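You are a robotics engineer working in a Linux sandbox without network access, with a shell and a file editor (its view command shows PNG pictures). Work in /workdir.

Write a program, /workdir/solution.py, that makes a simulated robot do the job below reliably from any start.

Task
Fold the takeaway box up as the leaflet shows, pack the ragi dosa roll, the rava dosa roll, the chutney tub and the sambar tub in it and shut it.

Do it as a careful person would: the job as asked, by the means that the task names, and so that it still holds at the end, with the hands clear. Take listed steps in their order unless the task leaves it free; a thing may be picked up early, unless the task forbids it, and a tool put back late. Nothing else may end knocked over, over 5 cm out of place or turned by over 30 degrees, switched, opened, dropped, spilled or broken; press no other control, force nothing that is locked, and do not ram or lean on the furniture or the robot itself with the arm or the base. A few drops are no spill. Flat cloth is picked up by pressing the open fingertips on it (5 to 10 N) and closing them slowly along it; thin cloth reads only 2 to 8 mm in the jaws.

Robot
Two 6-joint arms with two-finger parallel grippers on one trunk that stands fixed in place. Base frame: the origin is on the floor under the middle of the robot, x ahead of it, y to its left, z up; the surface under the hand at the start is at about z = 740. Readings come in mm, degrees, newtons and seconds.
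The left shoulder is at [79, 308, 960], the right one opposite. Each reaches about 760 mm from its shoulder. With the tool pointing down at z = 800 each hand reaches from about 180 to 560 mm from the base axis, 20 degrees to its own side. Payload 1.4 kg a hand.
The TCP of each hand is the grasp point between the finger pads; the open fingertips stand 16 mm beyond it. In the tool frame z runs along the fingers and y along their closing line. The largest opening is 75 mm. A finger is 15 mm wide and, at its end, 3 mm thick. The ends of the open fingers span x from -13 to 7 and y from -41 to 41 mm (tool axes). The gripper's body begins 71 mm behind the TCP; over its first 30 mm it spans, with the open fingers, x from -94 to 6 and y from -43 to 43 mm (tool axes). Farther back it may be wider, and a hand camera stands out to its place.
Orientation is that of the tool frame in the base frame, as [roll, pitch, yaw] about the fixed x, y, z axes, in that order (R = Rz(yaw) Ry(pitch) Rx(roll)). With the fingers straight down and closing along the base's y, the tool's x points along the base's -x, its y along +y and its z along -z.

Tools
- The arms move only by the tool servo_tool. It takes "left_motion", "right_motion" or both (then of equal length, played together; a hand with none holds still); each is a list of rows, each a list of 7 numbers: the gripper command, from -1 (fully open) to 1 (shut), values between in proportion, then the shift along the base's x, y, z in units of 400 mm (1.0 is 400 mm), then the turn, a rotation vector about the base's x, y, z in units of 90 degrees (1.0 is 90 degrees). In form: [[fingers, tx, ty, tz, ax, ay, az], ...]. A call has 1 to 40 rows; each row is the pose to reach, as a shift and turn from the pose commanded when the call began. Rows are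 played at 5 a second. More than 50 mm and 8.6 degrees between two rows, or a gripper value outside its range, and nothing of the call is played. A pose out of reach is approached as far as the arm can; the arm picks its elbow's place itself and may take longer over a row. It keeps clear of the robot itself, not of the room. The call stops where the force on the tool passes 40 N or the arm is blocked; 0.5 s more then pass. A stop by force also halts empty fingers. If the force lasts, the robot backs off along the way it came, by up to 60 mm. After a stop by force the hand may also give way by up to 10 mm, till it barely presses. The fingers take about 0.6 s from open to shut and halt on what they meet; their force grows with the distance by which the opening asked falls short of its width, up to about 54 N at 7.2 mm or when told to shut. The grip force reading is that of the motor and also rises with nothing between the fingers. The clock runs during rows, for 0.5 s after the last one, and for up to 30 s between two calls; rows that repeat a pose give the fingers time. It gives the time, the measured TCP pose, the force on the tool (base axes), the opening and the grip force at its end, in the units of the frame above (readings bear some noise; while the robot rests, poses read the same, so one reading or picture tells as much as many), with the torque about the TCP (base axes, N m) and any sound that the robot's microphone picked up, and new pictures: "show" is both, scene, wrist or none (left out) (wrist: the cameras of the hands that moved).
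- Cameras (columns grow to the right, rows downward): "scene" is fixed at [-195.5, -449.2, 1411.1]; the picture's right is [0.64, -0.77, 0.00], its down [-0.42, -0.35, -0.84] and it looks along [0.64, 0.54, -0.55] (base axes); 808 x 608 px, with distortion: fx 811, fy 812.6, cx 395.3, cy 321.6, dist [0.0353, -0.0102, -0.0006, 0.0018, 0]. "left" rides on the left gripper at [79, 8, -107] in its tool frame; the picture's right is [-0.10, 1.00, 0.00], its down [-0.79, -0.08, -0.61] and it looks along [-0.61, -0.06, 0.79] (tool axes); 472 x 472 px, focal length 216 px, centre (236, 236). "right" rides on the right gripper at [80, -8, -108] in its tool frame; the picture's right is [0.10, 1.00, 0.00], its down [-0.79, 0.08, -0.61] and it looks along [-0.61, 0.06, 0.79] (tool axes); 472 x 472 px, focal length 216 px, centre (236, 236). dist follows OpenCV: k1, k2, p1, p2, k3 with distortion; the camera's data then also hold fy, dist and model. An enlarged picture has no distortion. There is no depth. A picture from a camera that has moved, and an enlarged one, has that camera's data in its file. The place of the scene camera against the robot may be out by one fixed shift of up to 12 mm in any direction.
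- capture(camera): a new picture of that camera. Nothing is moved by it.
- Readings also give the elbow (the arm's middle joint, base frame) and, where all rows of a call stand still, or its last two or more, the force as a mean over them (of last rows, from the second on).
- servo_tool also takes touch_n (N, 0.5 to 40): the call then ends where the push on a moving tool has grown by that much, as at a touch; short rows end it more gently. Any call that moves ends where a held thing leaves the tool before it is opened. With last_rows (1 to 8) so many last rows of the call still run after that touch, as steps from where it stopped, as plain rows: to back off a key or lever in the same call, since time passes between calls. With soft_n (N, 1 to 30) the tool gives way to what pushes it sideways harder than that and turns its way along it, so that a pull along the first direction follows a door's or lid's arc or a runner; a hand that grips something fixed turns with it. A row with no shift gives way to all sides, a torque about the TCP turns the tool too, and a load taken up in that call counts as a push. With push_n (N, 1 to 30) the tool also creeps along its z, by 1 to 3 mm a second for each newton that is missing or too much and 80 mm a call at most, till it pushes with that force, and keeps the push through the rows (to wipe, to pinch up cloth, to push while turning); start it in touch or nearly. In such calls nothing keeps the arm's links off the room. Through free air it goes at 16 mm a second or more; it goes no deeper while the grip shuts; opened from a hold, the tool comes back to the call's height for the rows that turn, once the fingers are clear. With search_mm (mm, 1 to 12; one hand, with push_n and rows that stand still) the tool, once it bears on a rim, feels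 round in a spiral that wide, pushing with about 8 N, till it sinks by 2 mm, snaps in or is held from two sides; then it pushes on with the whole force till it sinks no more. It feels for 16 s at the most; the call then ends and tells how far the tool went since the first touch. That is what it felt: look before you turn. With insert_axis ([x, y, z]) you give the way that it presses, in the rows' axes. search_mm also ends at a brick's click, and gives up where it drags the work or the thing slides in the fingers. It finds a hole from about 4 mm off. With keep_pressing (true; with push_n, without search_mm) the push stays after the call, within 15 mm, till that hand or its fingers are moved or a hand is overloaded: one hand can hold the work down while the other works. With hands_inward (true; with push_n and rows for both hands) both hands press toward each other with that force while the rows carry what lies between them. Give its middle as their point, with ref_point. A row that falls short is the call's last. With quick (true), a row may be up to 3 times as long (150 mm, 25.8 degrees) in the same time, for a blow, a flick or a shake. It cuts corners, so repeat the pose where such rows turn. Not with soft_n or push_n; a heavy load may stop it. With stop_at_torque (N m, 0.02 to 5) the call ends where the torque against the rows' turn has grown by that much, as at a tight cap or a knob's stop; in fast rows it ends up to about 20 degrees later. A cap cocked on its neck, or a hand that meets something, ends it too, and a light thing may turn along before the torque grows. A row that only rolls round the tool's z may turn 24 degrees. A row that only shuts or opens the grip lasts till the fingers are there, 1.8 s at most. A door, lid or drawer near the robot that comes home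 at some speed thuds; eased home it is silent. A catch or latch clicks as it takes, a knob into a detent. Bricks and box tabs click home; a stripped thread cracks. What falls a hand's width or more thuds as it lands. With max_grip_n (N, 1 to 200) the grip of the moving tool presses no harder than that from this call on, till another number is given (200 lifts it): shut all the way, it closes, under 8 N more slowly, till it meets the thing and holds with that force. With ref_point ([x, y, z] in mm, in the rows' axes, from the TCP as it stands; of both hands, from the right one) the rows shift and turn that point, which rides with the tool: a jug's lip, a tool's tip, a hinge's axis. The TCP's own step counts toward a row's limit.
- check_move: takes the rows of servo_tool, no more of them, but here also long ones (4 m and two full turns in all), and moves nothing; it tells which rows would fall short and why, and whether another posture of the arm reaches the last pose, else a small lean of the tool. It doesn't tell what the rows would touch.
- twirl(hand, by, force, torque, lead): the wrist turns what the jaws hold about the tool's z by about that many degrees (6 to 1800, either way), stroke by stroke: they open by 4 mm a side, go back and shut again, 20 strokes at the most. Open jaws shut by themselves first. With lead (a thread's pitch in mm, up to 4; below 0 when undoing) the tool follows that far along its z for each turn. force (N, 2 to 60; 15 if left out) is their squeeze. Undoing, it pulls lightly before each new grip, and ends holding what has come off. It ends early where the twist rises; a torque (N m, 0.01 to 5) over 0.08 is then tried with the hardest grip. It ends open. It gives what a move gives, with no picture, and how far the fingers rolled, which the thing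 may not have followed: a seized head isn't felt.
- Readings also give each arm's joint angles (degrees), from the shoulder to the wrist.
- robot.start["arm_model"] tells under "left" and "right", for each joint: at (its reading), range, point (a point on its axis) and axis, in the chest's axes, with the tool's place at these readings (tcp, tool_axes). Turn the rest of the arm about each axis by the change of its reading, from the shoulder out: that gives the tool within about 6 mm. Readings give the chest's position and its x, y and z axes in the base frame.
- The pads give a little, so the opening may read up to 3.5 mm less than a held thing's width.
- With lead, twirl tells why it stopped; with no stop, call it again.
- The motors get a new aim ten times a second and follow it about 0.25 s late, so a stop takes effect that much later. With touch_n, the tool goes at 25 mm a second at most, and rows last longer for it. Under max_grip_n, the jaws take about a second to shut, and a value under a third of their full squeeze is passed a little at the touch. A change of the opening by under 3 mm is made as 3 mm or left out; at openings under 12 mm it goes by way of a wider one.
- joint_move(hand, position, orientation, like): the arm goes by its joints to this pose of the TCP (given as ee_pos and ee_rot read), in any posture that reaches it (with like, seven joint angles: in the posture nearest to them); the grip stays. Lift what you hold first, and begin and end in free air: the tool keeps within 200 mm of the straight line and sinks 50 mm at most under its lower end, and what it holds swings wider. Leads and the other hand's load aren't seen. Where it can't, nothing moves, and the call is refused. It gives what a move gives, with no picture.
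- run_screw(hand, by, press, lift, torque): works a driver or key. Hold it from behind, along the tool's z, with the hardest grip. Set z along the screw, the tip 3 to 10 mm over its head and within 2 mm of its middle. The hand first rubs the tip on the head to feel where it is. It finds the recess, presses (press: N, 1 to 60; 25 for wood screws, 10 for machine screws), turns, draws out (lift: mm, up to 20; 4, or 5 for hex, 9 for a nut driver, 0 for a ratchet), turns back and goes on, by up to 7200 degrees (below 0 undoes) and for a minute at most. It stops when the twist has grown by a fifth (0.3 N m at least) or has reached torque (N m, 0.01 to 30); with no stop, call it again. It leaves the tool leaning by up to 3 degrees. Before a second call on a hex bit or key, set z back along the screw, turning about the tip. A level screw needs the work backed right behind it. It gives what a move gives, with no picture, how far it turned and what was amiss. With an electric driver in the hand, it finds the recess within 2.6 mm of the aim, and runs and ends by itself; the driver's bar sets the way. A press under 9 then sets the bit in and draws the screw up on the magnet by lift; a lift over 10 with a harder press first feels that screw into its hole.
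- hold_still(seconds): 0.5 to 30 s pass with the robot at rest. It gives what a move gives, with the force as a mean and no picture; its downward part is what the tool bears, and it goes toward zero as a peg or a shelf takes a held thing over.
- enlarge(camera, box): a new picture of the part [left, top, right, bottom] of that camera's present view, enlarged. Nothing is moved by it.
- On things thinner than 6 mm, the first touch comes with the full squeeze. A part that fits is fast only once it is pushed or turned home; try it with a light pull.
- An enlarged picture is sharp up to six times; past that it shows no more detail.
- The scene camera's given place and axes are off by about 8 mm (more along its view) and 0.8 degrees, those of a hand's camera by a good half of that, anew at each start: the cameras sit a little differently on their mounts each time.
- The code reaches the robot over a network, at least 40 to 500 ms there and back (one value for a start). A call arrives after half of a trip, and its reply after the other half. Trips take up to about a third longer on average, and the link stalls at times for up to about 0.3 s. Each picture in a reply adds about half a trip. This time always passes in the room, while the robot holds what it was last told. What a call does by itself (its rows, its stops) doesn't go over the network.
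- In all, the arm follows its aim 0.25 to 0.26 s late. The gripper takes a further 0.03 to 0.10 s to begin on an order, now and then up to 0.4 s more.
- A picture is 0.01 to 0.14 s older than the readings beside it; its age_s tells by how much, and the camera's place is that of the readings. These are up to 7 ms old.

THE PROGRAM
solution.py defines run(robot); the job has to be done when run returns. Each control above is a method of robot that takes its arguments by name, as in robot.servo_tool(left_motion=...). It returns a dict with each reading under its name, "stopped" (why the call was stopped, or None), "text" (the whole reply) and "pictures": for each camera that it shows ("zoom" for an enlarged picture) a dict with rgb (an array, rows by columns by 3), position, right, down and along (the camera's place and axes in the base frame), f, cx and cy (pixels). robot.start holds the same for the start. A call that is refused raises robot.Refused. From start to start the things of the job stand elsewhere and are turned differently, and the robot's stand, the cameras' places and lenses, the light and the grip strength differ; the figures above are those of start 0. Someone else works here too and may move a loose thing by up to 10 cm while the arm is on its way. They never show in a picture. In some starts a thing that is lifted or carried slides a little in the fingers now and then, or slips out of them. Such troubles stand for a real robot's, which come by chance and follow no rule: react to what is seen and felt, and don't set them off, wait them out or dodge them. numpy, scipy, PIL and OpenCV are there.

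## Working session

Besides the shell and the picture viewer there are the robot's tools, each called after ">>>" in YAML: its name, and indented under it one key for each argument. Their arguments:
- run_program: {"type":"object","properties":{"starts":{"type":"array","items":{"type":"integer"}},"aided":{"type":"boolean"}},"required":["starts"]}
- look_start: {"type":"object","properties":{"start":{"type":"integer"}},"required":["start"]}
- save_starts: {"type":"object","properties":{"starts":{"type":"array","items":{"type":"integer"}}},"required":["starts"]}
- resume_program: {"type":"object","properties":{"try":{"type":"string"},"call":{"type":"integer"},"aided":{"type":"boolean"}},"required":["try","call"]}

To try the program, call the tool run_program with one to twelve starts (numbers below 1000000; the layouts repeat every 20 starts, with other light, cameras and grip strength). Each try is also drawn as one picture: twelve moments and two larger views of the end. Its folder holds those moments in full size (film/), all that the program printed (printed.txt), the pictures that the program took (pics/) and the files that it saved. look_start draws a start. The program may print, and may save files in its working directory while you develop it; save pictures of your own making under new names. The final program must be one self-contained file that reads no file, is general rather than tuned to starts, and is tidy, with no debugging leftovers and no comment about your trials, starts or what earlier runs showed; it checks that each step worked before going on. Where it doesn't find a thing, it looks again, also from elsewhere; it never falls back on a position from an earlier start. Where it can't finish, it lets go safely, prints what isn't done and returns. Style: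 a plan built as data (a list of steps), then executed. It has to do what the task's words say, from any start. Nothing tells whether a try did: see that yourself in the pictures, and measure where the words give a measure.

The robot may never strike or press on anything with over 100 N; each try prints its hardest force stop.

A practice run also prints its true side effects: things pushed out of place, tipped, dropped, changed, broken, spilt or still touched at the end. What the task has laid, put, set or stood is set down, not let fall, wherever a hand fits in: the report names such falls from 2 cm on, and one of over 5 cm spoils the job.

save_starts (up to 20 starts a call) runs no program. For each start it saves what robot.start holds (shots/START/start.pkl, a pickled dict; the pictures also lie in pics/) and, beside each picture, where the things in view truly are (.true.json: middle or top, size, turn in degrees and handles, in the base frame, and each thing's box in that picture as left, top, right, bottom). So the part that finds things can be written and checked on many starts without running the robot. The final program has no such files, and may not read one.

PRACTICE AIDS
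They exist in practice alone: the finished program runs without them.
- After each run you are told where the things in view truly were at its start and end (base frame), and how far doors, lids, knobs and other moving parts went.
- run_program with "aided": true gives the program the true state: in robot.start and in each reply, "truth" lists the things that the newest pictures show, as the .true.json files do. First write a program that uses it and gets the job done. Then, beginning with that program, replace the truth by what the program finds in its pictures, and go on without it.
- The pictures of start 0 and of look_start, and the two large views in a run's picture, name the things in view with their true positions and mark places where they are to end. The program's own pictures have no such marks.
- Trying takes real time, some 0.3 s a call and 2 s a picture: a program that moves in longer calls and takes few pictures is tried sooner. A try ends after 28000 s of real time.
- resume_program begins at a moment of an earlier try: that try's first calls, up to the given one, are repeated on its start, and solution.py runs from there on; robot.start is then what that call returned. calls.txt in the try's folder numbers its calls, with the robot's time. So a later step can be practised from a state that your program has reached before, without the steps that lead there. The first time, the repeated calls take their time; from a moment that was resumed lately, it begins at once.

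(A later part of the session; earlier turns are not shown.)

```bash
cd /workdir; sed -n 1,420p s/f_ops.py
```

```text
# ----------------------------------------------------------- moving the box

def glide(box, goal, lags=(1, 1, 1)):
    """Poses (x, y, yaw) from where the box stands to a goal; what has a greater lag changes later on the way."""
    change = np.array([*(goal[:2] - box.origin[:2]), wrap(goal[2] - box.yaw)])
    count = int(max(norm(change[:2]) / 18, abs(change[2]) / 5) * max(lags) ** 0.5) + 2
    return box.place + np.linspace(0, 1, count)[:, None] ** lags * change


def way_round(cell, box, goal, least, straight):
    """The lags of a glide that leaves the box so much room, or None."""
    for lags in [(1, 1, 1)] + [(4, 1, 4), (1, 1, 4), (4, 1, 1), (4, 4, 1), (1, 4, 1), (1, 4, 4)] * (not straight):
        if cell.free(box, glide(box, goal, lags)).min() >= least:
            return lags
    return None


class Carry:
    """Slide the box over the table by one of its standing walls."""

    def __init__(self, cell, box, goal, lags):
        self.cell, self.goal, self.lags = cell, goal, lags
        walls = [(f"{side} side", v) for side in SIDES.values() for v in (0, -35, 35) if box.angles[f"{side} side"] > 65]
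        if box.angles["inner wall"] > 80:
            walls += [("front wall", u) for u in (0, -35, 35)]
        motion = [box.change_to(box.moved(*pose))[::-1] for pose in glide(box, goal, lags)]
        self.grip = WallGrip(cell, box, HANDS, walls, motion)
        self.margin = self.grip.margin

    def run(self):
        cell, grip = self.cell, self.grip
        grip.take()
        changes = [cell.box.change_to(cell.box.moved(*pose)) for pose in glide(cell.box, self.goal, self.lags)]
        cell.arms.go(grip.hand, *((spin @ grip.tip + shift + UP, spin @ grip.R) for shift, spin in changes), rest=1)
        cell.box = cell.box.moved(*self.goal)
        grip.let_go()


class Drag:
    """Slide the flat blank over the table under the fingertips; it cannot be turned this way."""
    WEIGHT = 12.0

    def __init__(self, cell, box, goal):
        self.cell, self.goal, self.shift = cell, goal, np.array([*(goal[:2] - box.origin[:2]), 0])
        self.tip = box.at(0, 60, CARD)
        R, lean = fan((0, 15, 28))
        options = []
        for hand in HANDS:
            margin = np.minimum.reduce([body(hand, self.tip + offset + UP * z, R, 0)[1]
                                        for offset in (0, self.shift) for z in (-10, 90)])
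            score = np.minimum(margin, 40) - 0.5 * lean
            options.append((score.max(), margin[np.argmax(score)], hand, R[np.argmax(score)]))
        _, self.margin, self.hand, self.R = max(options, key=lambda option: option[0])

    def run(self):
        cell, arms, hand = self.cell, self.cell.arms, self.hand
        cell.travel(hand, self.tip + UP * 90, self.R, 0)
        cell.confirm(hand)
        arms.go(hand, (self.tip + UP * 8,), step=20)
        arms.go(hand, pushing(hand, self.tip - UP * 2, self.R, -5 * UP), step=5, rest=1)
        start = arms.pose(hand)[0]
        force = self.WEIGHT * (0.45 * unit(self.shift) - UP)
        shares = np.linspace(0, 1, int(norm(self.shift) / 14) + 2)
        arms.go(hand, pushing(hand, start, self.R, -self.WEIGHT * UP),
                *(pushing(hand, start + self.shift * k, self.R, force) for k in shares), step=15, rest=1)
        end = arms.pose(hand)[0]
        cell.box = cell.box.moved(*(cell.box.origin + end - start)[:2], cell.box.yaw)
        arms.go(hand, (end, self.R), (end + UP * 10,), (end + UP * 90,), step=16)


def arrange(cell, plan, wanted):
    """Plan a piece of work, after bringing the box as near to a wanted (x, y, yaw) as suits it."""
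    for attempt in range(4):
        box, poses, cost = cell.box, cell.box.place[None], [0]
        flat = max(box.angles["left side"], box.angles["right side"]) < 65
        least = min(15, cell.free(box, poses)[0] - 2)
        if wanted is not None:
            x, y, yaw = (wanted[0], -wanted[1], 180 - wanted[2]) if cell.mirrored else wanted
            yaws = [box.yaw] if flat else yaw + np.arange(-50, 51, 10)
            others = np.array(list(itertools.product(x + np.arange(-80, 121, 20), y + np.arange(-240, 241, 20), yaws)))
            poses = np.vstack([poses, others[cell.free(box, others) > max(least, 8)]])
            cost = np.hypot(norm((poses[:, :2] - [x, y]) * [1.5, 1]), 3 * wrap(poses[:, 2] - yaw))
            cost[0] -= 60 + 100 * attempt
        best = (0, None, None, None)
        for rank, index in enumerate(np.argsort(cost)[:500]):
            if rank > 160 and best[0] > 5:
                break
            work, part = plan(box.moved(*poses[index]))
            margin, shift = work.margin + (4 if index == 0 else 0), None
            if index and margin > best[0]:
                lags = way_round(cell, box, poses[index], min(least, 6), flat)
                if lags is None:
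                    continue
                shift = Drag(cell, box, poses[index]) if flat else Carry(cell, box, poses[index], lags)
                margin = min(margin, shift.margin + 6)
            if margin > best[0]:
                best = (margin, work, part, shift)
            if margin >= GOOD:
                break
        margin, work, part, shift = best
        note("arrange", part, box.place, float(margin), shift and shift.goal, quiet=True)
        if work is None and any(BARRED.values()):
            BARRED.update({hand: [] for hand in HANDS})
            continue
        if work is None:
            break
        if shift:
            shift.run()
            cell.park()
        if not (shift and flat):
            return work, part
        cell.survey()
    raise Trouble("there is no place for the box where the hands can do this")


# ----------------------------------------------------------------- folding

class SideFold:
    """Pry a side wall off the table by its edge and press it right over, so that it springs back upright."""
    KEY_ROWS = [(-62, 90, 8, OPEN, 0, 0), (-62, 0, 8, OPEN, 0, 0), (-52, 0, 8, OPEN, 13, 0), (-30, 35, 8, OPEN, 9, 0),
                (0, 45, 8, 40, 6, 0), (46, 15, 8, 25, 4, -20)]

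    def __init__(self, cell, box, name):
        self.cell, self.name, self.margin = cell, name, -100.0
        s = self.s = signs(name)[0]
        self.ears = [f"{SIDES[s]} {end} ear" for end in ENDS.values()]
        self.loose = [{name: range(0, 111, 4)}] + [{ear: range(-80, 31, 5)} for ear in self.ears]
        tree, options = cell.tree(), []
        for hand, v, camera in itertools.product(HANDS, (0, -25, 25, -50, 50), (1, -1)):
            lane = Lane(cell, hand, box.at(s * SIDE_U, v), -s * box.U, camera)
            work, margin = lane.judge(self.KEY_ROWS, tree)
            on_table = lane.point(-75, 0)[0] - cell.table_edge
            options.append((min(margin, on_table + 10), v, lane, work))
        for margin, v, lane, work in sorted(options, key=lambda option: -min(option[0], 40))[:6]:
            if margin <= max(self.margin, 0):
                continue
            holder = OTHER[lane.hand]
            toward = np.sign((SHOULDER[holder] - box.origin) @ box.V)
            spots = [(s * u, v + toward * dv) for u, dv in ((0, 30), (0, 42), (-12, 42), (0, 54)) if abs(v + toward * dv) < 85]
            hold = Hold(cell, box, holder, spots, work, 20, push=lane.inward * 8)
            if min(margin, hold.margin) > self.margin:
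                self.margin, self.lane, self.hold, self.v = min(margin, hold.margin), lane, hold, v
            if self.margin > 28:
                break

    def press_edge(self, angle, push):
        """Bring the pad against the wall's edge; tells where that edge is."""
        lane = self.lane
        height, down = max(WALL * sin(angle) - 9, 0), -3 * (angle < 10)
        lane.stroke([(-WALL * cos(angle) - 12, height + z, 8, OPEN, 0, down) for z in (3, 0)], step=14, rest=1)
        lane.put(-WALL * cos(angle), height, 8, OPEN, (3, down))
        for share in (0.55, 1):
            x = lane.where()[0]
            deeper = 1.2 * (angle < 10 and x > -WALL - 7)  # the pad is to bite at the very bottom of the edge
            lane.put(x, height - deeper, 8, OPEN, (push * share, down), step=14)
            if lane.where()[0] > 16 - WALL * cos(angle):
                self.back_off()
                raise Trouble("the finger rode over the wall's edge")
        return lane.where()[0]

    def back_off(self):
        x, z = self.lane.where()
        self.lane.stroke([(x, z + 3, 8, OPEN, 0, 0), (-67, max(z + 3, 20), 8, OPEN, 0, 0)], step=20)

    def pry(self):
        """A brisk lift by friction, after which the edge stays clear of the table."""
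        push = (13, 16, 11)[self.cell.retries % 3]
        x = self.press_edge(0, push)
        rows = [(x + WALL * (1 - cos(a)), WALL * sin(a), 8, OPEN, push, lift) for a, lift in ((5, 3), (13, 3), (22, 2), (30, 1))]
        self.lane.stroke(rows + rows[-1:] + [(x, 27, 8, OPEN, 0, 0), (-66, 22, 8, OPEN, 0, 0)], step=22)

    def lift(self, start):
        """Carry the edge up by friction till the wall is steep enough to be pushed."""
        lane = self.lane
        x = self.press_edge(start, 12)
        for before, angle in itertools.pairwise([start] + [a for a in (25, 42) if a > start]):
            lane.put(lane.where()[0] + WALL * (cos(before) - cos(angle)), WALL * sin(angle) - 8, 8, OPEN, (12, 0))
            if lane.where()[0] > x + WALL * (cos(start) - cos(angle)) + 28:
                self.back_off()
                raise Trouble("the finger slipped off the wall's edge")

    def run(self):
        cell, lane = self.cell, self.lane
        self.hold.down()
        cell.travel(lane.hand, *lane.pose(-62, 90, 8, OPEN), OPEN)
        cell.confirm(lane.hand)
        lane.crease, lane.inward, lane.hold = cell.box.at(self.s * SIDE_U, self.v), -self.s * cell.box.U, self.hold
        lane.feel_table(-64, 8, OPEN)
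        angle = cell.box.angles[self.name]
        if angle < 7:
            self.pry()
            angle = 9
        if angle < 42:
            self.lift(angle)
        for a in (55, 75, 95, 112, 126):
            lane.track(-44 * cos(a) - 1.5, 44 * sin(a), 8, OPEN if a < 80 else 40, (0, -4), (9, 2))
        for x, z in ((36, 33), (43, 26), (46, 19), (46, 14), (46, 14)):
            lane.track(x, z, 8, 25, (2, -20), (4, 0))
        for a in (150, 125, 105, 88):
            lane.put(-45 * cos(a) - 3, 45 * sin(a) + 2, 8, 25)
        lane.put(-12, 46, 8, 45)
        lane.put(-12, 90, 8, 45, step=25)
        cell.box = cell.box.folded({self.name: 90, **dict.fromkeys(self.ears, -40)})
        self.hold.off()


class GripFold:
    """Grip a panel, turn it far over its crease, bring it back to square and let go."""

    def __init__(self, cell, box, name, goal, grips, schedules, spots, weight):
        """grips: (point, tool axes) on the flat panel; schedules: first and last angles of the other creases."""
        self.cell, self.name, self.margin = cell, name, -100.0
        self.loose = [{other: box.angles[other] + np.arange(-24, 25, 4) for other in schedules[0]},
                      {name: range(-60 if name.endswith("ear") else -24, 121, 4)}]
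        start, clutter, options = box.angles[name], cell.tree(), []
        for schedule, ahead in itertools.product(schedules, (0, 14)):
            angles = np.r_[np.arange(start + ahead, goal - 4, 8), goal]
            states = [{other: first + (last - first) * k for other, (first, last) in schedule.items()} | {name: angle}
                      for angle, k in zip(angles, np.linspace(0, 1, len(angles)))]
            frames = self.frames(box, states)
            for hand, grip in itertools.product(HANDS, grips):
                tips, R = self.poses(frames, grip)
                balls, margin = body(hand, tips, R, CARD)
                before, ready = body(hand, tips[0] - np.outer((0, 50), R[0, :, 2]), R[[0, 0]], 48)
                margin = np.minimum.accumulate(np.minimum(margin + 8, 2 * clearance(balls, clutter)))
                count = np.sum(margin > GOOD) - 1
                if ready.min() > 4 and count > 2 and angles[count - 1] > min(start + 60, goal - 13):
                    least = min(margin[count], ready.min() + 10)
                    score = angles[count - 1] + min(least, 30) - 0.3 * ahead
                    options.append((score, least, hand, grip, states[:count], np.concatenate([balls[:count + 1:2], before])))
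        for _, margin, hand, grip, states, work in sorted(options, key=lambda option: -option[0])[:5]:
            hold = Hold(cell, box, OTHER[hand], spots, work, weight, [box.folded(states[1]), box.folded(states[-1])])
            if min(margin, hold.margin) > self.margin:
                self.margin, self.hand, self.grip, self.states, self.hold = min(margin, hold.margin), hand, grip, states, hold
            if self.margin >= GOOD:
                break

    def frames(self, box, states):
        """The panel as it stands now, turned as in the first state; then the panel in each state."""
        frames = [box.folded(state).frame(self.name) for state in states]
        return [(*box.frame(self.name), frames[0][1])] + [(shift, axes, axes) for shift, axes in frames]

    @staticmethod
    def poses(frames, grip):
        shifts, axes, facing = map(np.array, zip(*frames))
        return shifts + axes[..., :2] @ grip[0], facing @ grip[1]

    def way(self, states):
        return list(zip(*self.poses(self.frames(self.cell.box, states), self.grip)))

    def run(self):
        cell, arms, hand, name = self.cell, self.cell.arms, self.hand, self.name
        self.hold.down()
        tip, R = self.way(self.states)[0]
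        cell.travel(hand, tip - 50 * R[:, 2], R, 48)
        cell.confirm(hand, *self.states[0])
        over, first, *way = self.way(self.states)
        arms.go(hand, over, (None, None, 16), first, step=18, rest=1)
        arms.go(hand, (None, None, 0), rest=3)
        if not 0.8 < arms.width(hand) < 7:
            raise Trouble(f"the {name} is not in the jaws")
        note(name, hand, self.states[0], self.states[-1], self.margin, true_angles(), quiet=True)
        arms.go(hand, *way, step=15, rest=8)
        note("  top", arms.width(hand), true_angles(), quiet=True)
        settled = max(0.62 * (self.states[-1][name] - 12), self.states[0][name])
        back = [state for state in self.states[::-1] if state[name] > settled + 3]
        back.append({**(back or self.states)[-1], name: settled})
        way = self.way(back)[1:]
        arms.go(hand, *way, step=15)
        arms.go(hand, (None, None, 30), rest=3)
        tip, R = way[-1]
        arms.go(hand, (tip - 55 * R[:, 2],), step=20)
        cell.box = cell.box.folded({name: settled})
        self.hold.off()


def ear_fold(cell, box, name):
    s, t = signs(name)
    down = np.array([-s, 0.0, 0])
    grips = [(np.array([s * (SIDE_U + 32), t * (EAR_V + 40 + 4 * camera)]), aim(down, np.array([0, t * camera, 0.0])))
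             for camera in (1, -1)]
    spots = [(s * u, t * v) for u, v in ((0, -20), (-25, -20), (0, -50), (-30, -50), (-40, 30))]
    return GripFold(cell, box, name, 163, grips, [{f"{SIDES[s]} side": (90, 90)}], spots, 12)


def wing_fold(cell, box, name):
    s = signs(name)[0]
    out, down = np.array([s, 0.0, 0]), np.array([0, -1.0, 0])
    grips = [(np.array([s * (WING_U + 33), 296.0]), aim(mix(down, -out, slant), camera * out))
             for camera, slant in ((1, 20), (1, 30), (-1, 5))]
    a, b = box.angles["back wall"], box.angles["lid"]
    schedules = [{"back wall": (a + first, a + last), "lid": (b + first / 2, b + last / 2)}
                 for first, last in ((0, 0), (0, 20), (14, 20), (14, 36))]
    spots = [(-s * u, v) for u, v in ((40, -30), (55, -50), (20, -55), (55, 0))]
    return GripFold(cell, box, name, 150, grips, schedules, spots, 16)


def flap_fold(cell, box, name):
    down, across = np.array([0, -1.0, 0]), np.array([1.0, 0, 0])
    grips = [(np.array([camera * u, FLAP_V + 22]), aim(mix(down, across, -0.6 * camera * u), camera * across))
             for camera in (1, -1) for u in (0, 25, 40)]  # off the middle, the fingers' broad side faces away from the wing
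    a, b = box.angles["back wall"], box.angles["lid"]
    schedules = [{"back wall": (a + first, a + 7 - last), "lid": (b + first / 2, b - 7 - last / 2)}
                 for first in (0, 20) for last in (4, 10)]
    spots = [(u, v) for u in (-55, 55) for v in (-50, 0, 50)]
    return GripFold(cell, box, name, 124, grips, schedules, spots, 18)


class FrontFold:
    """Raise the front wall, roll the inner wall over the ears and press its tabs home."""
    KEY_ROWS = [(-135, 60, 50, 0, 0, 0), (-135, 8, 50, 0, 0, 0), (-60, 24, 50, 0, 6, 0), (-3, 48, 35, 0, 6, 0),
                (-30, 45, 35, 52, 4, -6), (0, 22, 0, 30, 8, -8), (0, 11, 0, 30, 8, -15), (3, 54, 0, 0, 0, -22)]
    RAISING = [(-84, 23, 50), (-72, 21, 50), (-60, 16, 50), (-50, 15, 50), (-42, 17, 50), (-36, 28, 47), (-28, 36, 43),
               (-19, 41, 38), (-11, 45, 35), (-7, 48, 35)]
    ROLLING = [(-8, 64, 35, 0), (0, 82, 35, 20), (10, 83, 35, 52), (20, 78, 35, 52), (28, 68, 33, 52), (32, 57, 30, 52),
               (32, 46, 26, 50), (28, 36, 21, 43)]
    loose = [FRONT_CREASES]

    def __init__(self, cell, box, name):
        self.cell, self.margin = cell, -100.0
        tree = cell.tree()
        tipped = turn(box.U, -2.5)
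        raised = [(np.eye(3), 0 * UP), (tipped, box.origin - tipped @ box.origin + UP * 38)]
        for hand, u, camera in itertools.product(HANDS, (0, -20, 20), (1, -1)):
            lane = Lane(cell, hand, box.at(u, -END_V), box.V, camera)
            work, margin = lane.judge(self.KEY_ROWS, tree)
            margin = min(margin, 30 - abs(u) / 4)
            if margin <= max(self.margin, 0):
                continue
            hold = Hold(cell, box, OTHER[hand], [(u, v) for v in (20, 35, 50, 65)], work, 18, push=box.V * 6)
            walls = [(f"{side} side", v) for side in SIDES.values() for v in (-30, 10)]
            grip = WallGrip(cell, box, [OTHER[hand]], walls, raised, work[:3])
            if min(margin, hold.margin, grip.margin) > self.margin:
                self.margin, self.lane, self.u = min(margin, hold.margin, grip.margin), lane, u
                self.hold, self.grip = hold, grip

    def get_under(self):
        """Slip the finger under the front, and tell how far; if that lies flat, the other hand lifts the box for it."""
        cell, lane, grip = self.cell, self.lane, self.grip
        front = np.vstack([cell.box.on(name, PANEL_POINTS[name]) for name in FRONT_CREASES]) - lane.crease
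        end = front[np.argmin(front @ lane.inward)]
        entry, flat = min(end @ lane.inward, -104) + 14 + 4 * cell.retries, end[2] < 18
        lane.feel_table(-135, 50, 0)
        level = (0, lane.drag)  # on a level path nothing holds the hand up
        lane.put(-135, 9, 50, 0, level)
        if flat:
            grip.take()
            tipped = turn(cell.box.U, -2.5) @ grip.R
            cell.arms.go(grip.hand, (grip.tip + UP * 38, tipped), step=10, rest=1)
            lane.stroke([(entry, z, 50, 0, *level) for z in (10, 7)], step=15)
            cell.arms.go(grip.hand, (grip.tip + UP * 9, tipped), step=8)
            grip.let_go()
        before = cell.box
        self.hold.down(sure=SURE / 2 if flat else SURE)  # the box may be propped up on the finger
        shift, spin = before.change_to(cell.box)
        lane.crease, lane.inward = spin @ lane.crease + shift, spin @ lane.inward
        if not flat:
            lane.put(entry, 9, 50, 0, level, step=15)
        return entry

    def raise_wall(self, entry):
        lane = self.lane
        lane.hold = self.hold
        for x, z, lean in [(entry + 5, 17, 50)] + [row for row in self.RAISING if row[0] > entry + 9]:
            lane.track(x, z, lean, 0, (2, -2), (9, 6))
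            if lane.felt()[0] > (12.5 if x < -55 else 19):  # farther in, the tip has to slip past a crease
                lane.put(*lane.where(), lean, 0)
                raise Trouble("the finger jams against the front")
        lane.hold = None

    def run(self):
        cell, lane = self.cell, self.lane
        cell.travel(lane.hand, *lane.pose(-135, 60, 50, 0), 0)
        cell.confirm(lane.hand)
        lane.crease, lane.inward = cell.box.at(self.u, -END_V), cell.box.V
        self.raise_wall(self.get_under())
        for x, z, lean, width in self.ROLLING:
            lane.track(x, z, lean, width, (0, -9), (4, 1), finger=1)
        for z, lean, width in ((22, 14, 36), (22, 4, 31), (17, 0, 30), (13, 0, 30), (13, 0, 30)):
            lane.track(-3, z, lean, width, (5, -22), (7, -4), rest=1)
        for width in (22, 14, 0, 0):
            lane.put(-2, max(lane.where()[1], 13), 0, width, (4, -3), rest=2)
        if cell.arms.width(lane.hand) > 12:
            raise Trouble("the inner wall does not go down")
        x, z = lane.where() + [cell.arms.width(lane.hand) / 2, 0]
        for sunk, squeeze in enumerate((28, 20, 14, 10)):
            if cell.arms.clicks < 2:
                lane.put(x, z - sunk, 0, 0, (0, -19), rest=2, max_grip_n=squeeze)
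        lane.put(x, z, 0, 0)
        lane.put(x - 11, 13, 0, 22, rest=2, max_grip_n=200)
        lane.put(x - 11, 75, 0, 22, step=20)
        lane.put(x, 75, 0, 0, rest=2)
        lane.put(x, 55, 0, 0)
        for push in (5, 12, 18):
            lane.put(x, max(lane.where()[1], 48), 0, 0, (0, -push), rest=2)
        lane.put(x, 62, 0, 0)
        lane.put(x, 100, 0, 0, step=25)
        note("clicks", cell.arms.clicks, quiet=True)
        if cell.arms.clicks >= 2:
            self.loose = ()
        cell.box = cell.box.folded(dict.fromkeys([*FRONT_CREASES, "left front ear", "right front ear"], 90))
        self.hold.off()


class BackFold:
    """Tilt the tray, set a finger under the lid near its hinge and lower the tray; then push the lid on over."""
    TILT, REACH = 40, 112
    APPROACH = [(-335, 90, 50), (-265, 100, 60), (-190, 115, 68)]
    RAISING = [(40, 36, 72), (32, 42, 70), (22, 48, 68), (11, 54, 66), (0, 60, 62), (0, 72, 58), (0, 84, 55), (0, 95, 52)]
    CLOSING = [(25, 120, 50), (37, 120, 45), (48, 116, 40), (58, 110, 35), (68, 104, 30), (78, 98, 30)]
    loose = [BACK_CREASES]

    def __init__(self, cell, box, name):
        self.cell, self.margin = cell, -100.0
        tree = cell.tree()
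        rows = [*self.APPROACH, *(self.raising(*state) for state in self.RAISING), *map(self.closing, self.CLOSING)]
        motion = [self.tilted(box, angle) for angle in (0, self.TILT / 2, self.TILT)]
        for hand, u, camera in itertools.product(HANDS, (0, -25, 25), (1, -1)):
            lane = Lane(cell, hand, box.at(u, END_V), -box.V, camera)
```

```bash
cd /workdir; sed -n 420,837p s/f_ops.py
```

```text
            lane = Lane(cell, hand, box.at(u, END_V), -box.V, camera)
            work, margin = lane.judge([(*row, 0, 3, 0) for row in rows], tree)
            margin = min(margin, 30 - abs(u) / 4)
            if margin <= max(self.margin, 0):
                continue
            grip = WallGrip(cell, box, [OTHER[hand]], [("front wall", u)], motion, work[:len(rows) - 3])
            if min(margin, grip.margin) > self.margin:
                self.margin, self.lane, self.grip, self.u = min(margin, grip.margin), lane, grip, u

    @staticmethod
    def tilted(box, angle):
        spin, pivot = turn(box.U, angle), box.at(0, -END_V)
        return spin, pivot - spin @ pivot

    def raising(self, tilt, rise, lean):
        return (2 * END_V * (1 - cos(tilt)) - self.REACH * cos(rise) - 4, 2 * END_V * sin(tilt) + self.REACH * sin(rise), lean)

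    @staticmethod
    def closing(state):
        angle, along, lean = state
        return along * sin(angle) - 2, 56 + along * cos(angle), lean

    def run(self):
        cell, arms, lane, grip = self.cell, self.cell.arms, self.lane, self.grip
        grip.take()
        box = cell.box
        lane.crease, lane.inward = box.at(self.u, END_V), -box.V
        cell.travel(lane.hand, *lane.pose(*self.APPROACH[0], 0), 0)

        def holder(tilt, push=0 * UP, at=None):
            spin, shift = self.tilted(box, tilt)
            return pushing(grip.hand, spin @ grip.tip + shift, spin @ grip.R, push, at)

        def push(x, z, lean, tilt, rise, newtons):
            force = newtons * mix(UP, lane.inward, rise)
            arms.move({lane.hand: [pushing(lane.hand, *lane.pose(x, z, lean, 0), force)],
                       grip.hand: [holder(tilt, -force, lane.point(x, z))]}, step=20)
            trace(lane, -1)

        arms.go(grip.hand, *(holder(tilt) for tilt in np.linspace(0, self.TILT, 9)), step=20)
        lane.stroke([(*row, 0, 0, 0) for row in self.APPROACH[1:]], step=30)
        for i, (tilt, rise, lean) in enumerate(self.RAISING):
            push(*self.raising(tilt, rise, lean), tilt, rise, min(2 * i, 4))
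        for state in self.CLOSING[:2]:
            push(*self.closing(state), 0, 90 + state[0], 3)
        arms.go(grip.hand, (grip.tip, grip.R))
        arms.go(grip.hand, (None, None, 28), rest=2)
        away = grip.tip + UP * 46
        arms.go(grip.hand, (away - box.V * 3,), (away - box.V * 70,), step=15)
        for state in self.CLOSING[2:]:
            lane.put(*self.closing(state), 0, (1, -3), step=15)
        lane.stroke([(*self.closing(state), 0, 0, -3) for state in self.CLOSING[-2:1:-1]], step=25)
        arms.go(grip.hand, (away - box.V * 26, None, OPEN), (grip.tip - box.V * 26,), step=15)
        arms.go(grip.hand, (grip.tip - box.V * 6, None, 0), step=8, rest=3)
        lane.stroke([(x, z, 50, 0, 0, 0) for x, z in ((60, 150), (20, 170), (-30, 175), (-90, 175), (-130, 190))], step=30)
        grip.let_go()
        cell.box = box.folded({"back wall": 43, "lid": 35})


# ----------------------------------------------------------------- packing

PLACES = {"ragi dosa roll": (55, 4), "rava dosa roll": (10, 4), "chutney tub": (-46, 40), "sambar tub": (-46, -33)}


def misplacement(cell, name):
    """How far a thing is from its place in the box, where it leaves room for the rest, the wings and the flap."""
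    if name not in cell.packed:
        return 1000.0
    du, dv, yaw = np.subtract(cell.packed[name], (*PLACES[name], 0))
    return max(abs(du) + 70 * abs(sin(yaw)) * ("roll" in name), 0.7 * abs(dv))


def pack(cell, box, name):
    """A tub that no one grip takes from where it stands into the box is brought nearer first."""
    work = Pack(cell, box, name)
    if work.margin < 5 and "tub" in name and name in cell.things:
        stops = cell.things[name].foot + 130 * heading(np.arange(0, 360, 20))
        crowded = (cell.tree(box).query(stops)[0] < 80) | (stops[:, 0] < cell.table_edge + 60)
        distance = np.minimum(*(norm(stops - shoulder) for shoulder in SHOULDER.values())) + 1000 * crowded
        if distance.min() < 1000:
            fetch = Pack(cell, box, name, stops[np.argmin(distance)])
            fetch.margin = min(fetch.margin, 5)
            return max(work, fetch, key=lambda option: option.margin)
    return work


class Pack:
    """Take a roll or a tub and set it down at its place in the box, or at a stop on the way; a roll is to lie along v."""
    loose = ()

    def __init__(self, cell, box, name, stop=None):
        self.cell, self.name, self.stop, self.margin, best = cell, name, stop, -100.0, -1e9
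        contents = cell.contents(box)
        thing = self.thing = contents.pop(name, None) or cell.things[name]
        self.roll = "roll" in name
        # The jaws never shut on a roll so far as to dent it.
        self.opening, self.closed, self.squeeze = (44 if name in cell.packed else 50, 27.2, 4.5) if self.roll else (72, 0, 9)
        across = thing.yaw + (np.array([0, 180]) if self.roll else np.arange(0, 360, 20))
        placed = box.yaw + (np.array([0, 180]) if self.roll else np.arange(0, 360, 30))
        leans, cants = (0, 12, -12, 24, -24, 31, -31, 36, -36, 41, -41, 46, -46), (0, 12, -12) if self.roll else (0,)
        across, placed, lean, cant = np.array(list(itertools.product(across, placed, leans, cants))).T

        def axes(closing):
            along = heading(closing + 90)
            return aim(mix(mix(-UP, heading(closing), cant), along, lean), along)

        R0, R1 = axes(across), axes(placed)
        height = np.maximum(overhang(R0) + 3 + 25 * np.abs(sin(cant)), 7)
        offset = times(height, UP) + times(8 * np.tan(np.radians(np.abs(lean))), R0[..., 2] * [1, 1, 0])
        pick = thing.foot + offset
        put = self.goal(box) + np.einsum("nij,nkj,nk->ni", R1, R0, offset)
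        tree = cKDTree(np.vstack([cell.clutter(name, "platter"), box.points(without=("base",))]
                                 + [other.points for other in contents.values()]))
        line_of_sight = np.linspace(self.stand_off(pick, R0) + R0 @ CAMERA, pick, 12)[:8]
        in_view = 3 * tree.query(line_of_sight, distance_upper_bound=30)[0].min(axis=0) - 20
        for hand in HANDS:
            margin = np.minimum(1.5 * inverse(hand, pick, R0)[1] - 12, in_view)
            for tips, R, width in ((pick, R0, self.opening), (self.stand_off(pick, R0), R0, self.opening),
                                   (pick + UP * 40, R0, self.opening),
                                   *((put + UP * lift, R1, thing.size[0] + 6) for lift in (0, 35, 70))):
                balls, room = body(hand, tips, R, width)
                floor = (balls[:, :, 2] - RADII)[:, BEHIND > 25].min(axis=1) - cell.level
                margin = np.minimum.reduce([margin, room + 12, 4 * room, 3 * clearance(balls, tree) + 12, 3 * floor])
            score = np.minimum(margin, 24) - 0.15 * np.abs(lean) - 0.4 * np.abs(cant)
            i = np.argmax(score)
            if score[i] > best:
                best, self.margin, self.hand = score[i], margin[i], hand
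                self.pick, self.put_axes = (pick[i], R0[i]), R1[i]

    def goal(self, box):
        return box.at(*PLACES[self.name], CARD + 1) if self.stop is None else self.stop + UP

    @staticmethod
    def stand_off(tip, R):
        return tip + 30 * (UP - R[..., 2])

    def sight(self, tolerance):
        """Correct the thing's place and the grip by the hand's camera; along a low line of sight that tells little."""
        cell, before, (tip, R), view = self.cell, self.thing, self.pick, self.cell.look(self.hand)
        cell.forget(self.name, before.foot)
        if not cell.spot(self.name, [view], 0.4):
            raise Trouble(f"the {self.name} is not where it was")
        seen = cell.loads()[self.name]
        cell.forget(self.name, seen.foot)
        ray, shift = unit(seen.foot + UP * seen.size[2] - view.eye), seen.foot - before.foot
        ahead = unit(ray * [1, 1, 0])
        shift -= ahead * np.clip(shift @ ahead, -40, 40) * ramp(-ray[2], sin(58), sin(27))
        askew = self.roll * wrap(2 * (seen.yaw - before.yaw)) / 2
        if norm(shift) > tolerance or abs(askew) > 12:
            raise Trouble(f"the {self.name} is not where it was")
        foot, spin = before.foot + shift, turn(UP, askew)
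        tip, R = foot + spin @ (tip - before.foot), spin @ R
        nearer = unit(R[:, 0] * [1, 1, 0]) * np.sign(R[:2, 0] @ (SHOULDER[self.hand] - tip)[:2])
        tips = [tip + nearer * k for k in range(0, 25 if self.roll else 10, 3) if inverse(self.hand, tip + nearer * k, R)[1] > 5]
        if not tips:
            raise Trouble(f"the {self.name} is out of reach")
        self.thing, self.pick = Thing(self.name, *foot[:2], seen.yaw, foot[2]), (tips[0], R)
        return self.pick

    def take(self):
        arms, hand = self.cell.arms, self.hand
        self.cell.travel(hand, self.stand_off(*self.pick), self.pick[1], self.opening)
        for height in (32, 0):
            tip, R = self.sight(10 + height / 2)
            arms.go(hand, (tip + height * (UP - R[:, 2] / 4), R), step=12, rest=1)
        arms.go(hand, (None, None, self.thing.size[0] + 2), rest=2)
        arms.go(hand, (None, None, self.closed), rest=7, max_grip_n=self.squeeze)
        if self.roll and arms.grip(hand) < 1.5:
            self.closed -= 3.1
            arms.go(hand, (None, None, self.closed), rest=5)
        note("  held %.1f %.1f" % (arms.width(hand), arms.grip(hand)), quiet=True)
        self.load = (self.thing.points[::3] - tip) @ R
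        if not self.holding():
            raise Trouble(f"the {self.name} is not in the jaws")

    def holding(self):
        return self.cell.arms.grip(self.hand) > 1 and abs(self.cell.arms.width(self.hand) - self.thing.size[0] + 2) < 9

    def set_down(self, tip, R):
        arms, hand = self.cell.arms, self.hand
        with contextlib.suppress(Trouble):
            arms.go(hand, (tip + UP * 12, R), step=15, carrying=True)
            arms.go(hand, (tip,), step=5, rest=1, carrying=True)
        note("  at %.1f %.1f" % (arms.width(hand), arms.grip(hand)), arms.force(hand, tip), quiet=True)
        arms.go(hand, (None, None, max(arms.width(hand), self.thing.size[0] - 5) + 9), rest=4, max_grip_n=200)
        arms.go(hand, (tip + UP * 70,), step=15)

    def carry(self, tip, R):
        cell = self.cell
        cell.arms.travel(self.hand, tip + UP * 70, R, self.closed, cell.tree(cell.box), cell.level, self.load)
        if not self.holding():
            raise Trouble(f"the {self.name} slipped out of the jaws")

    def run(self):
        cell, arms, hand, box, R = self.cell, self.cell.arms, self.hand, self.cell.box, self.put_axes
        note("pack", self.name, hand, self.margin, self.pick[1][:, 2], self.pick[0] - self.thing.foot, quiet=True)
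        self.take()
        tip = self.goal(box) + R @ self.pick[1].T @ (self.pick[0] - self.thing.foot)
        try:
            arms.go(hand, (self.pick[0] + UP * 40,), step=12, carrying=True)
            self.carry(tip, R)
            if self.stop is None:
                cell.confirm(hand, held=tip + UP * 70 + self.load @ R.T)
        except Trouble:
            if self.holding():
                self.carry(*self.pick)
                self.set_down(*self.pick)
            else:
                cell.forget(self.name, arms.pose(hand)[0])
            raise
        cell.forget(self.name, box.origin if self.stop is None else self.stop)
        shift, spin = box.change_to(cell.box)
        self.set_down(spin @ tip + shift, spin @ R)


# ---------------------------------------------------------------- shutting

def lid_turn(box):
    return box.angles["back wall"] + box.angles["lid"]


class Clamp:
    """An open hand astride an edge of the lid: one finger on the lid, the other's pad against what hangs from it."""
    AXES = fan((20, 30, 40, 50, 60, 70), range(0, 360, 15), range(0, 360, 10))[0] * [[1], [-1], [-1]]

    def __init__(self, hand, point, away, way, depths, shares):
        """way: (box, tree, gap, above) all along the work; shares: how much the hand may turn along with the lid."""
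        self.hand, self.point, self.away = hand, np.array([*point, 0.0]), np.array([*away, 0.0])
        bearing = [state for state, _, gap, _ in way if gap < 0]
        self.middle, self.margin, best = (lid_turn(bearing[0]) + lid_turn(bearing[-1])) / 2, -100.0, (-1e9, None)
        for self.width, self.share in itertools.product((52, 63, 74), shares):
            self.R = self.AXES
            for state in bearing[0], bearing[-1]:
                R, span = self.axes(state)
                depth = (span + self.pad_end(R, -self.away) - self.pad_end(R, UP))[:, 2] - CARD / 2
                self.R = self.R[(depths[0] < depth) & (span[:, 2] < depths[1]) & (span @ self.away > 0.7 * self.width)
                                & (R[..., 2] @ self.away < -0.25) & (R[:, 2, 2] > 0.25)]
            margin, swept = np.full(len(self.R), 40.0), []
            for state, tree, gap, above in way if len(self.R) else ():
                balls, room = body(hand, *self.pose(state, gap, above), self.width)
                margin = np.minimum.reduce([margin, room + 4, 3 * clearance(balls, tree, True) + 18])
                swept.append(balls)
            aside = swept and swept[-2][:, -10:-3, 1].mean(axis=1) * np.sign(SHOULDER[hand][1])
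            for i in np.argsort(-np.minimum(margin, 24) - 0.03 * np.array(aside))[:1]:
                score = min(margin[i], 24) + 0.03 * aside[i]
                if score > best[0]:
                    best = score, (self.R[i], self.width, self.share, margin[i], np.array(swept)[:, i])
        if best[1]:
            self.R, self.width, self.share, self.margin, self.balls = best[1]

    @staticmethod
    def pad_end(R, way):
        """From the middle of a pad's edge to the end of it that lies foremost in a direction."""
        return times(10 * np.tanh(8 * R[..., 0] @ way) - 3, R[..., 0])

    def axes(self, state):
        """The tool's axes, and the line from the finger on the lid to the other, in the lid's frame."""
        R = turn([1, 0, 0], (self.share - 1) * (lid_turn(state) - self.middle)) @ self.R
        return R, times(self.width * np.sign(R[..., 1] @ self.away), R[..., 1])

    def pose(self, state, gap, above=0):
        """The pose with one finger so high over the lid and the other so far outside the crease."""
        (R, span), (shift, axes) = self.axes(state), state.frame("lid")
        tip = self.point + gap * self.away - self.pad_end(R, -self.away) - span / 2
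        tip[..., 2] = span[..., 2] / 2 - self.pad_end(R, UP)[..., 2] - CARD / 2 - above
        return shift + tip @ axes.T, axes @ R

    def row(self, state, gap, above=0, push=0):
        return (*pushing(self.hand, *self.pose(state, gap, above), state.frame("lid")[1] @ self.away * -push), self.width)

    def swung(self, swing, state, gap, above=0):
        """A row turned by a rotation vector about the finger on the lid."""
        (tip, R), axes = self.pose(state, gap, above), state.frame("lid")[1]
        spin, half = Rotation.from_rotvec(swing, degrees=True).as_matrix(), axes @ self.axes(state)[1] / 2
        return tip - half + spin @ half + self.pad_end(R, axes[:, 2]) - self.pad_end(spin @ R, axes[:, 2]), spin @ R, self.width

    def short(self, arms, state, gap):
        """How far the hand stays outside a pose, and how far back along its fingers."""
        tip, R = self.pose(state, gap)
        miss = arms.pose(self.hand)[0] - tip
        return miss @ state.frame("lid")[1] @ self.away, -miss @ R[:, 2]


class Lower:
    """Lower the lid with both hands holding the wings in, till the wings are between the sides."""
    SINKING = [(76, 43), (83, 46), (88, 51), (90, 58), (90, 66)]
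    UPRIGHT = 102.0  # the lid's turn at which the wings are still clear of the sides
    SLIDE = 14.0  # how far the lid draws the box along
    SWINGS = np.array(list(itertools.product(range(-40, 41, 10), repeat=3)))
    loose = LID_CREASES

    def __init__(self, cell, box, name):
        self.cell, self.clamps = cell, []
        rising, sinking = self.states(box)
        way = [(rising[-1], 34, 24), (rising[-1], 24, 0), (sinking[0], -7, 0), (sinking[2], -7, 0), (sinking[-1], -7, 0),
               (sinking[-1], 30, 30)]
        way = [(state, cell.tree(state), gap, above) for state, gap, above in way]
        for hand in HANDS:
            side = int(np.sign(box.U[1] * SHOULDER[hand][1])) or 1
            self.clamps.append(Clamp(hand, (side * WING_U, LID_V + 124), (side, 0), way, (23, 40), (0, 0.35)))
            self.margin = min(clamp.margin for clamp in self.clamps)
            if self.margin <= 0:
                return
        _, margin, self.swing, self.first = max((self.lifting(clamp, rising) for clamp in self.clamps), key=lambda way: way[0])
        self.margin = min(self.margin, margin, max(Shut(cell, sinking[-1], name).margin, 0) + 6,
                          *(arm_gap(self.clamps[0].balls[i], self.clamps[1].balls[i]) + 14 for i in (-4, -3, -2)))

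    def lifting(self, clamp, rising):
        """How a hand had best be turned at first to reach behind the lid, which leans away: score, margin, turn, clamp."""
        margin = np.full(len(self.SWINGS), 40.0)
        for share, state, gap, above in [(1, rising[0], 34, 24), *zip((1, 0.75, 0.5), rising, [24] * 3, [8] * 3)]:
            balls, room = body(clamp.hand, *clamp.swung(share * self.SWINGS, state, gap, above))
            margin = np.minimum.reduce([margin, room + 4, 3 * clearance(balls, self.cell.tree(state)) + 18])
        score = np.minimum(margin, 20) - 0.15 * norm(self.SWINGS)
        return score.max(), margin[np.argmax(score)], self.SWINGS[np.argmax(score)], clamp

    def states(self, box):
        """The box on the lid's way up to where the wings are squeezed in, and on its way down from there."""
        first = np.array([box.angles["back wall"], box.angles["lid"]])
        last = first + max(self.UPRIGHT - lid_turn(box), 0) * np.array([0.72, 0.28])
        rising = [box.folded({"back wall": a, "lid": b}) for a, b in np.linspace(first, last, 5)]
        inside = rising[-1].folded({f"{side} lid wing": 100 for side in SIDES.values()})
        return rising, [inside] + [inside.moved(*(box.origin - k * self.SLIDE * box.V)[:2], box.yaw).folded({"back wall": a, "lid": b})
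                                   for k, (a, b) in zip(np.linspace(0, 1, len(self.SINKING)), self.SINKING)]

    def run(self):
        cell, arms, first = self.cell, self.cell.arms, self.first
        second = next(clamp for clamp in self.clamps if clamp is not first)
        note("lower", self.margin, first.hand, self.swing, *[(c.hand, c.width, c.share, c.R.round(2).T.tolist()) for c in self.clamps], quiet=True)
        cell.travel(first.hand, *first.swung(self.swing, cell.box, 34, 24))
        cell.confirm(first.hand, "back wall", "lid")
        rising = self.states(cell.box)[0]
        arms.go(first.hand, first.swung(self.swing, cell.box, 34, 20), first.swung(self.swing, cell.box, 24, 10),
                *(first.swung(self.swing * (1 - i / 4), state, 24) for i, state in enumerate(rising)), step=15)
        cell.box = rising[-1]
        cell.travel(second.hand, *second.row(cell.box, 34, 24))
        cell.confirm(second.hand, "back wall", "lid")
        sinking = self.states(cell.box)[1]
        arms.go(second.hand, second.row(cell.box, 24, 8), step=15)
        arms.move({c.hand: [c.row(sinking[0], 20)] for c in self.clamps}, step=7)
        arms.move({c.hand: [c.row(sinking[0], -7, 0, 7)] for c in self.clamps}, rest=1)  # briskly, or the pads creep off
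        for state in sinking:
            arms.move({c.hand: [c.row(state, -7, 0, 7)] for c in self.clamps}, step=10, rest=1)
            note("down", true_angles(), TRUTH.get("takeaway box", {}).get("centre"), state.place, *[np.array(c.short(arms, state, -7)) for c in self.clamps], quiet=True)
            if sum(c.short(arms, state, -7)[1] for c in self.clamps) > 11.5:
                break
        arms.move({c.hand: [c.row(state, 8), c.row(state, 22, 12), c.row(state, 30, 30)] for c in self.clamps}, step=10)
        cell.box = state.folded({"back wall": 87, "lid": 60, "left lid wing": 89, "right lid wing": 89})


class Shut:
    """One hand stands behind the box while the other tucks the flap in and presses the lid home."""
    loose = LID_CREASES

    def __init__(self, cell, box, name):
        self.cell, self.margin = cell, -100.0
        way = [(self.sprung(box), 30, 30), (self.state(box, 69, box.angles["lid flap"]), 28, 0), (self.state(box, 69), -12, 0),
               (self.state(box, 81), -12, 0), (self.state(box, 81), 10, 40)]
        way = [(state, cell.tree(state), gap, above) for state, gap, above in way]
        for u, hand in itertools.product((0, -30, 30), HANDS):
            clamp = Clamp(hand, (u, FLAP_V), (0, 1), way, (20, 28), (1,))
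            if clamp.margin > max(self.margin, 0):
                hold = Hold(cell, box, OTHER[hand], [(u, END_V + CARD)], clamp.balls, 12, facing=-box.V)
                if min(clamp.margin, hold.margin) > self.margin:
                    self.margin, self.clamp, self.hold = min(clamp.margin, hold.margin), clamp, hold
            if self.margin >= GOOD:
                break

    @staticmethod
    def state(box, lid, flap=110):
        return box.folded({"back wall": 90, "lid": lid, "lid flap": flap})

    @staticmethod
    def sprung(box):
        """The lid is held down by friction alone, and may spring up this far at a touch."""
        return box.folded({"lid": min(box.angles["lid"], 44)})

    def tuck(self):
        """Bend the flap in and lower it behind the front wall; where it lands on the wall, bend it farther."""
        arms, clamp, box = self.cell.arms, self.clamp, self.cell.box
        start, high = self.state(box, max(lid_turn(box) - 89, 69)), self.state(box, 69)
        arms.go(clamp.hand, clamp.row(box, 28, 12), clamp.row(start, 28), step=10, rest=1)
        for gap, push in ((-11, 7), (-15, 10), (-19, 13)):
            arms.go(clamp.hand, clamp.row(start, gap / 2, 0, push / 2), clamp.row(high, gap, 0, push), step=6, rest=2)
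            for start in [self.state(box, lid) for lid in (73, 77, 79, 81)]:
                note("in", true_angles(), TRUTH.get("takeaway box", {}).get("centre"), np.array(clamp.short(arms, start, gap)), quiet=True)
                arms.go(clamp.hand, clamp.row(start, gap, 0, push), step=6, rest=1)
                if clamp.short(arms, start, gap)[1] > 5:
                    break
            else:
                note("in", true_angles(), TRUTH.get("takeaway box", {}).get("centre"), np.array(clamp.short(arms, start, gap)), quiet=True)
                return arms.go(clamp.hand, clamp.row(start, 0), clamp.row(start, 10, 6), clamp.row(start, 10, 30), step=8)
        raise Trouble("the flap does not go in")

    def run(self):
        cell, arms, clamp, hand = self.cell, self.cell.arms, self.clamp, self.clamp.hand
        note("shut", self.margin, hand, clamp.point, clamp.width, clamp.R.round(2).T.tolist(), self.hold.R[:, 2].round(2).tolist(), quiet=True)
        self.hold.down()
        sprung = self.sprung(cell.box)
        arms.travel(hand, *clamp.row(sprung, 30, 30), cKDTree(np.vstack([cell.tree(cell.box).data, sprung.points()])), cell.level)
        cell.confirm(hand, "lid", "back wall", "lid flap")
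        if lid_turn(cell.box) < 126:
            raise Trouble("the lid has sprung open")
        arms.go(hand, *(clamp.row(cell.box.folded({"lid": lid}), 30, 30)
                        for lid in np.linspace(sprung.angles["lid"], cell.box.angles["lid"], 4)), step=15)
        cell.confirm(hand, "lid", "back wall", "lid flap", sure=0)
        if lid_turn(cell.box) < 171 or cell.box.angles["lid flap"] < 67:
            self.tuck()
        R = clamp.pose(self.state(cell.box, 81), 0)[1]
        cell.box = self.state(cell.box, 90, 90)
        spot = cell.box.on("lid", (clamp.point[0], FLAP_V - 35)) + UP * (CARD / 2 + overhang(R))
        arms.go(hand, (spot + UP * 45, R, 0), rest=3)
        note("off", true_angles(), TRUTH.get("takeaway box", {}).get("centre"), quiet=True)
        arms.go(hand, (spot + UP * 8,), pushing(hand, spot, R, -5 * UP), step=6, rest=2)
        note("home", true_angles(), TRUTH.get("takeaway box", {}).get("centre"), arms.pose(hand)[0] - spot, quiet=True)
        arms.go(hand, (spot + UP * 5, R), (spot + UP * 60,), step=12)
        self.hold.off()
        note("free", true_angles(), TRUTH.get("takeaway box", {}).get("centre"), quiet=True)
```

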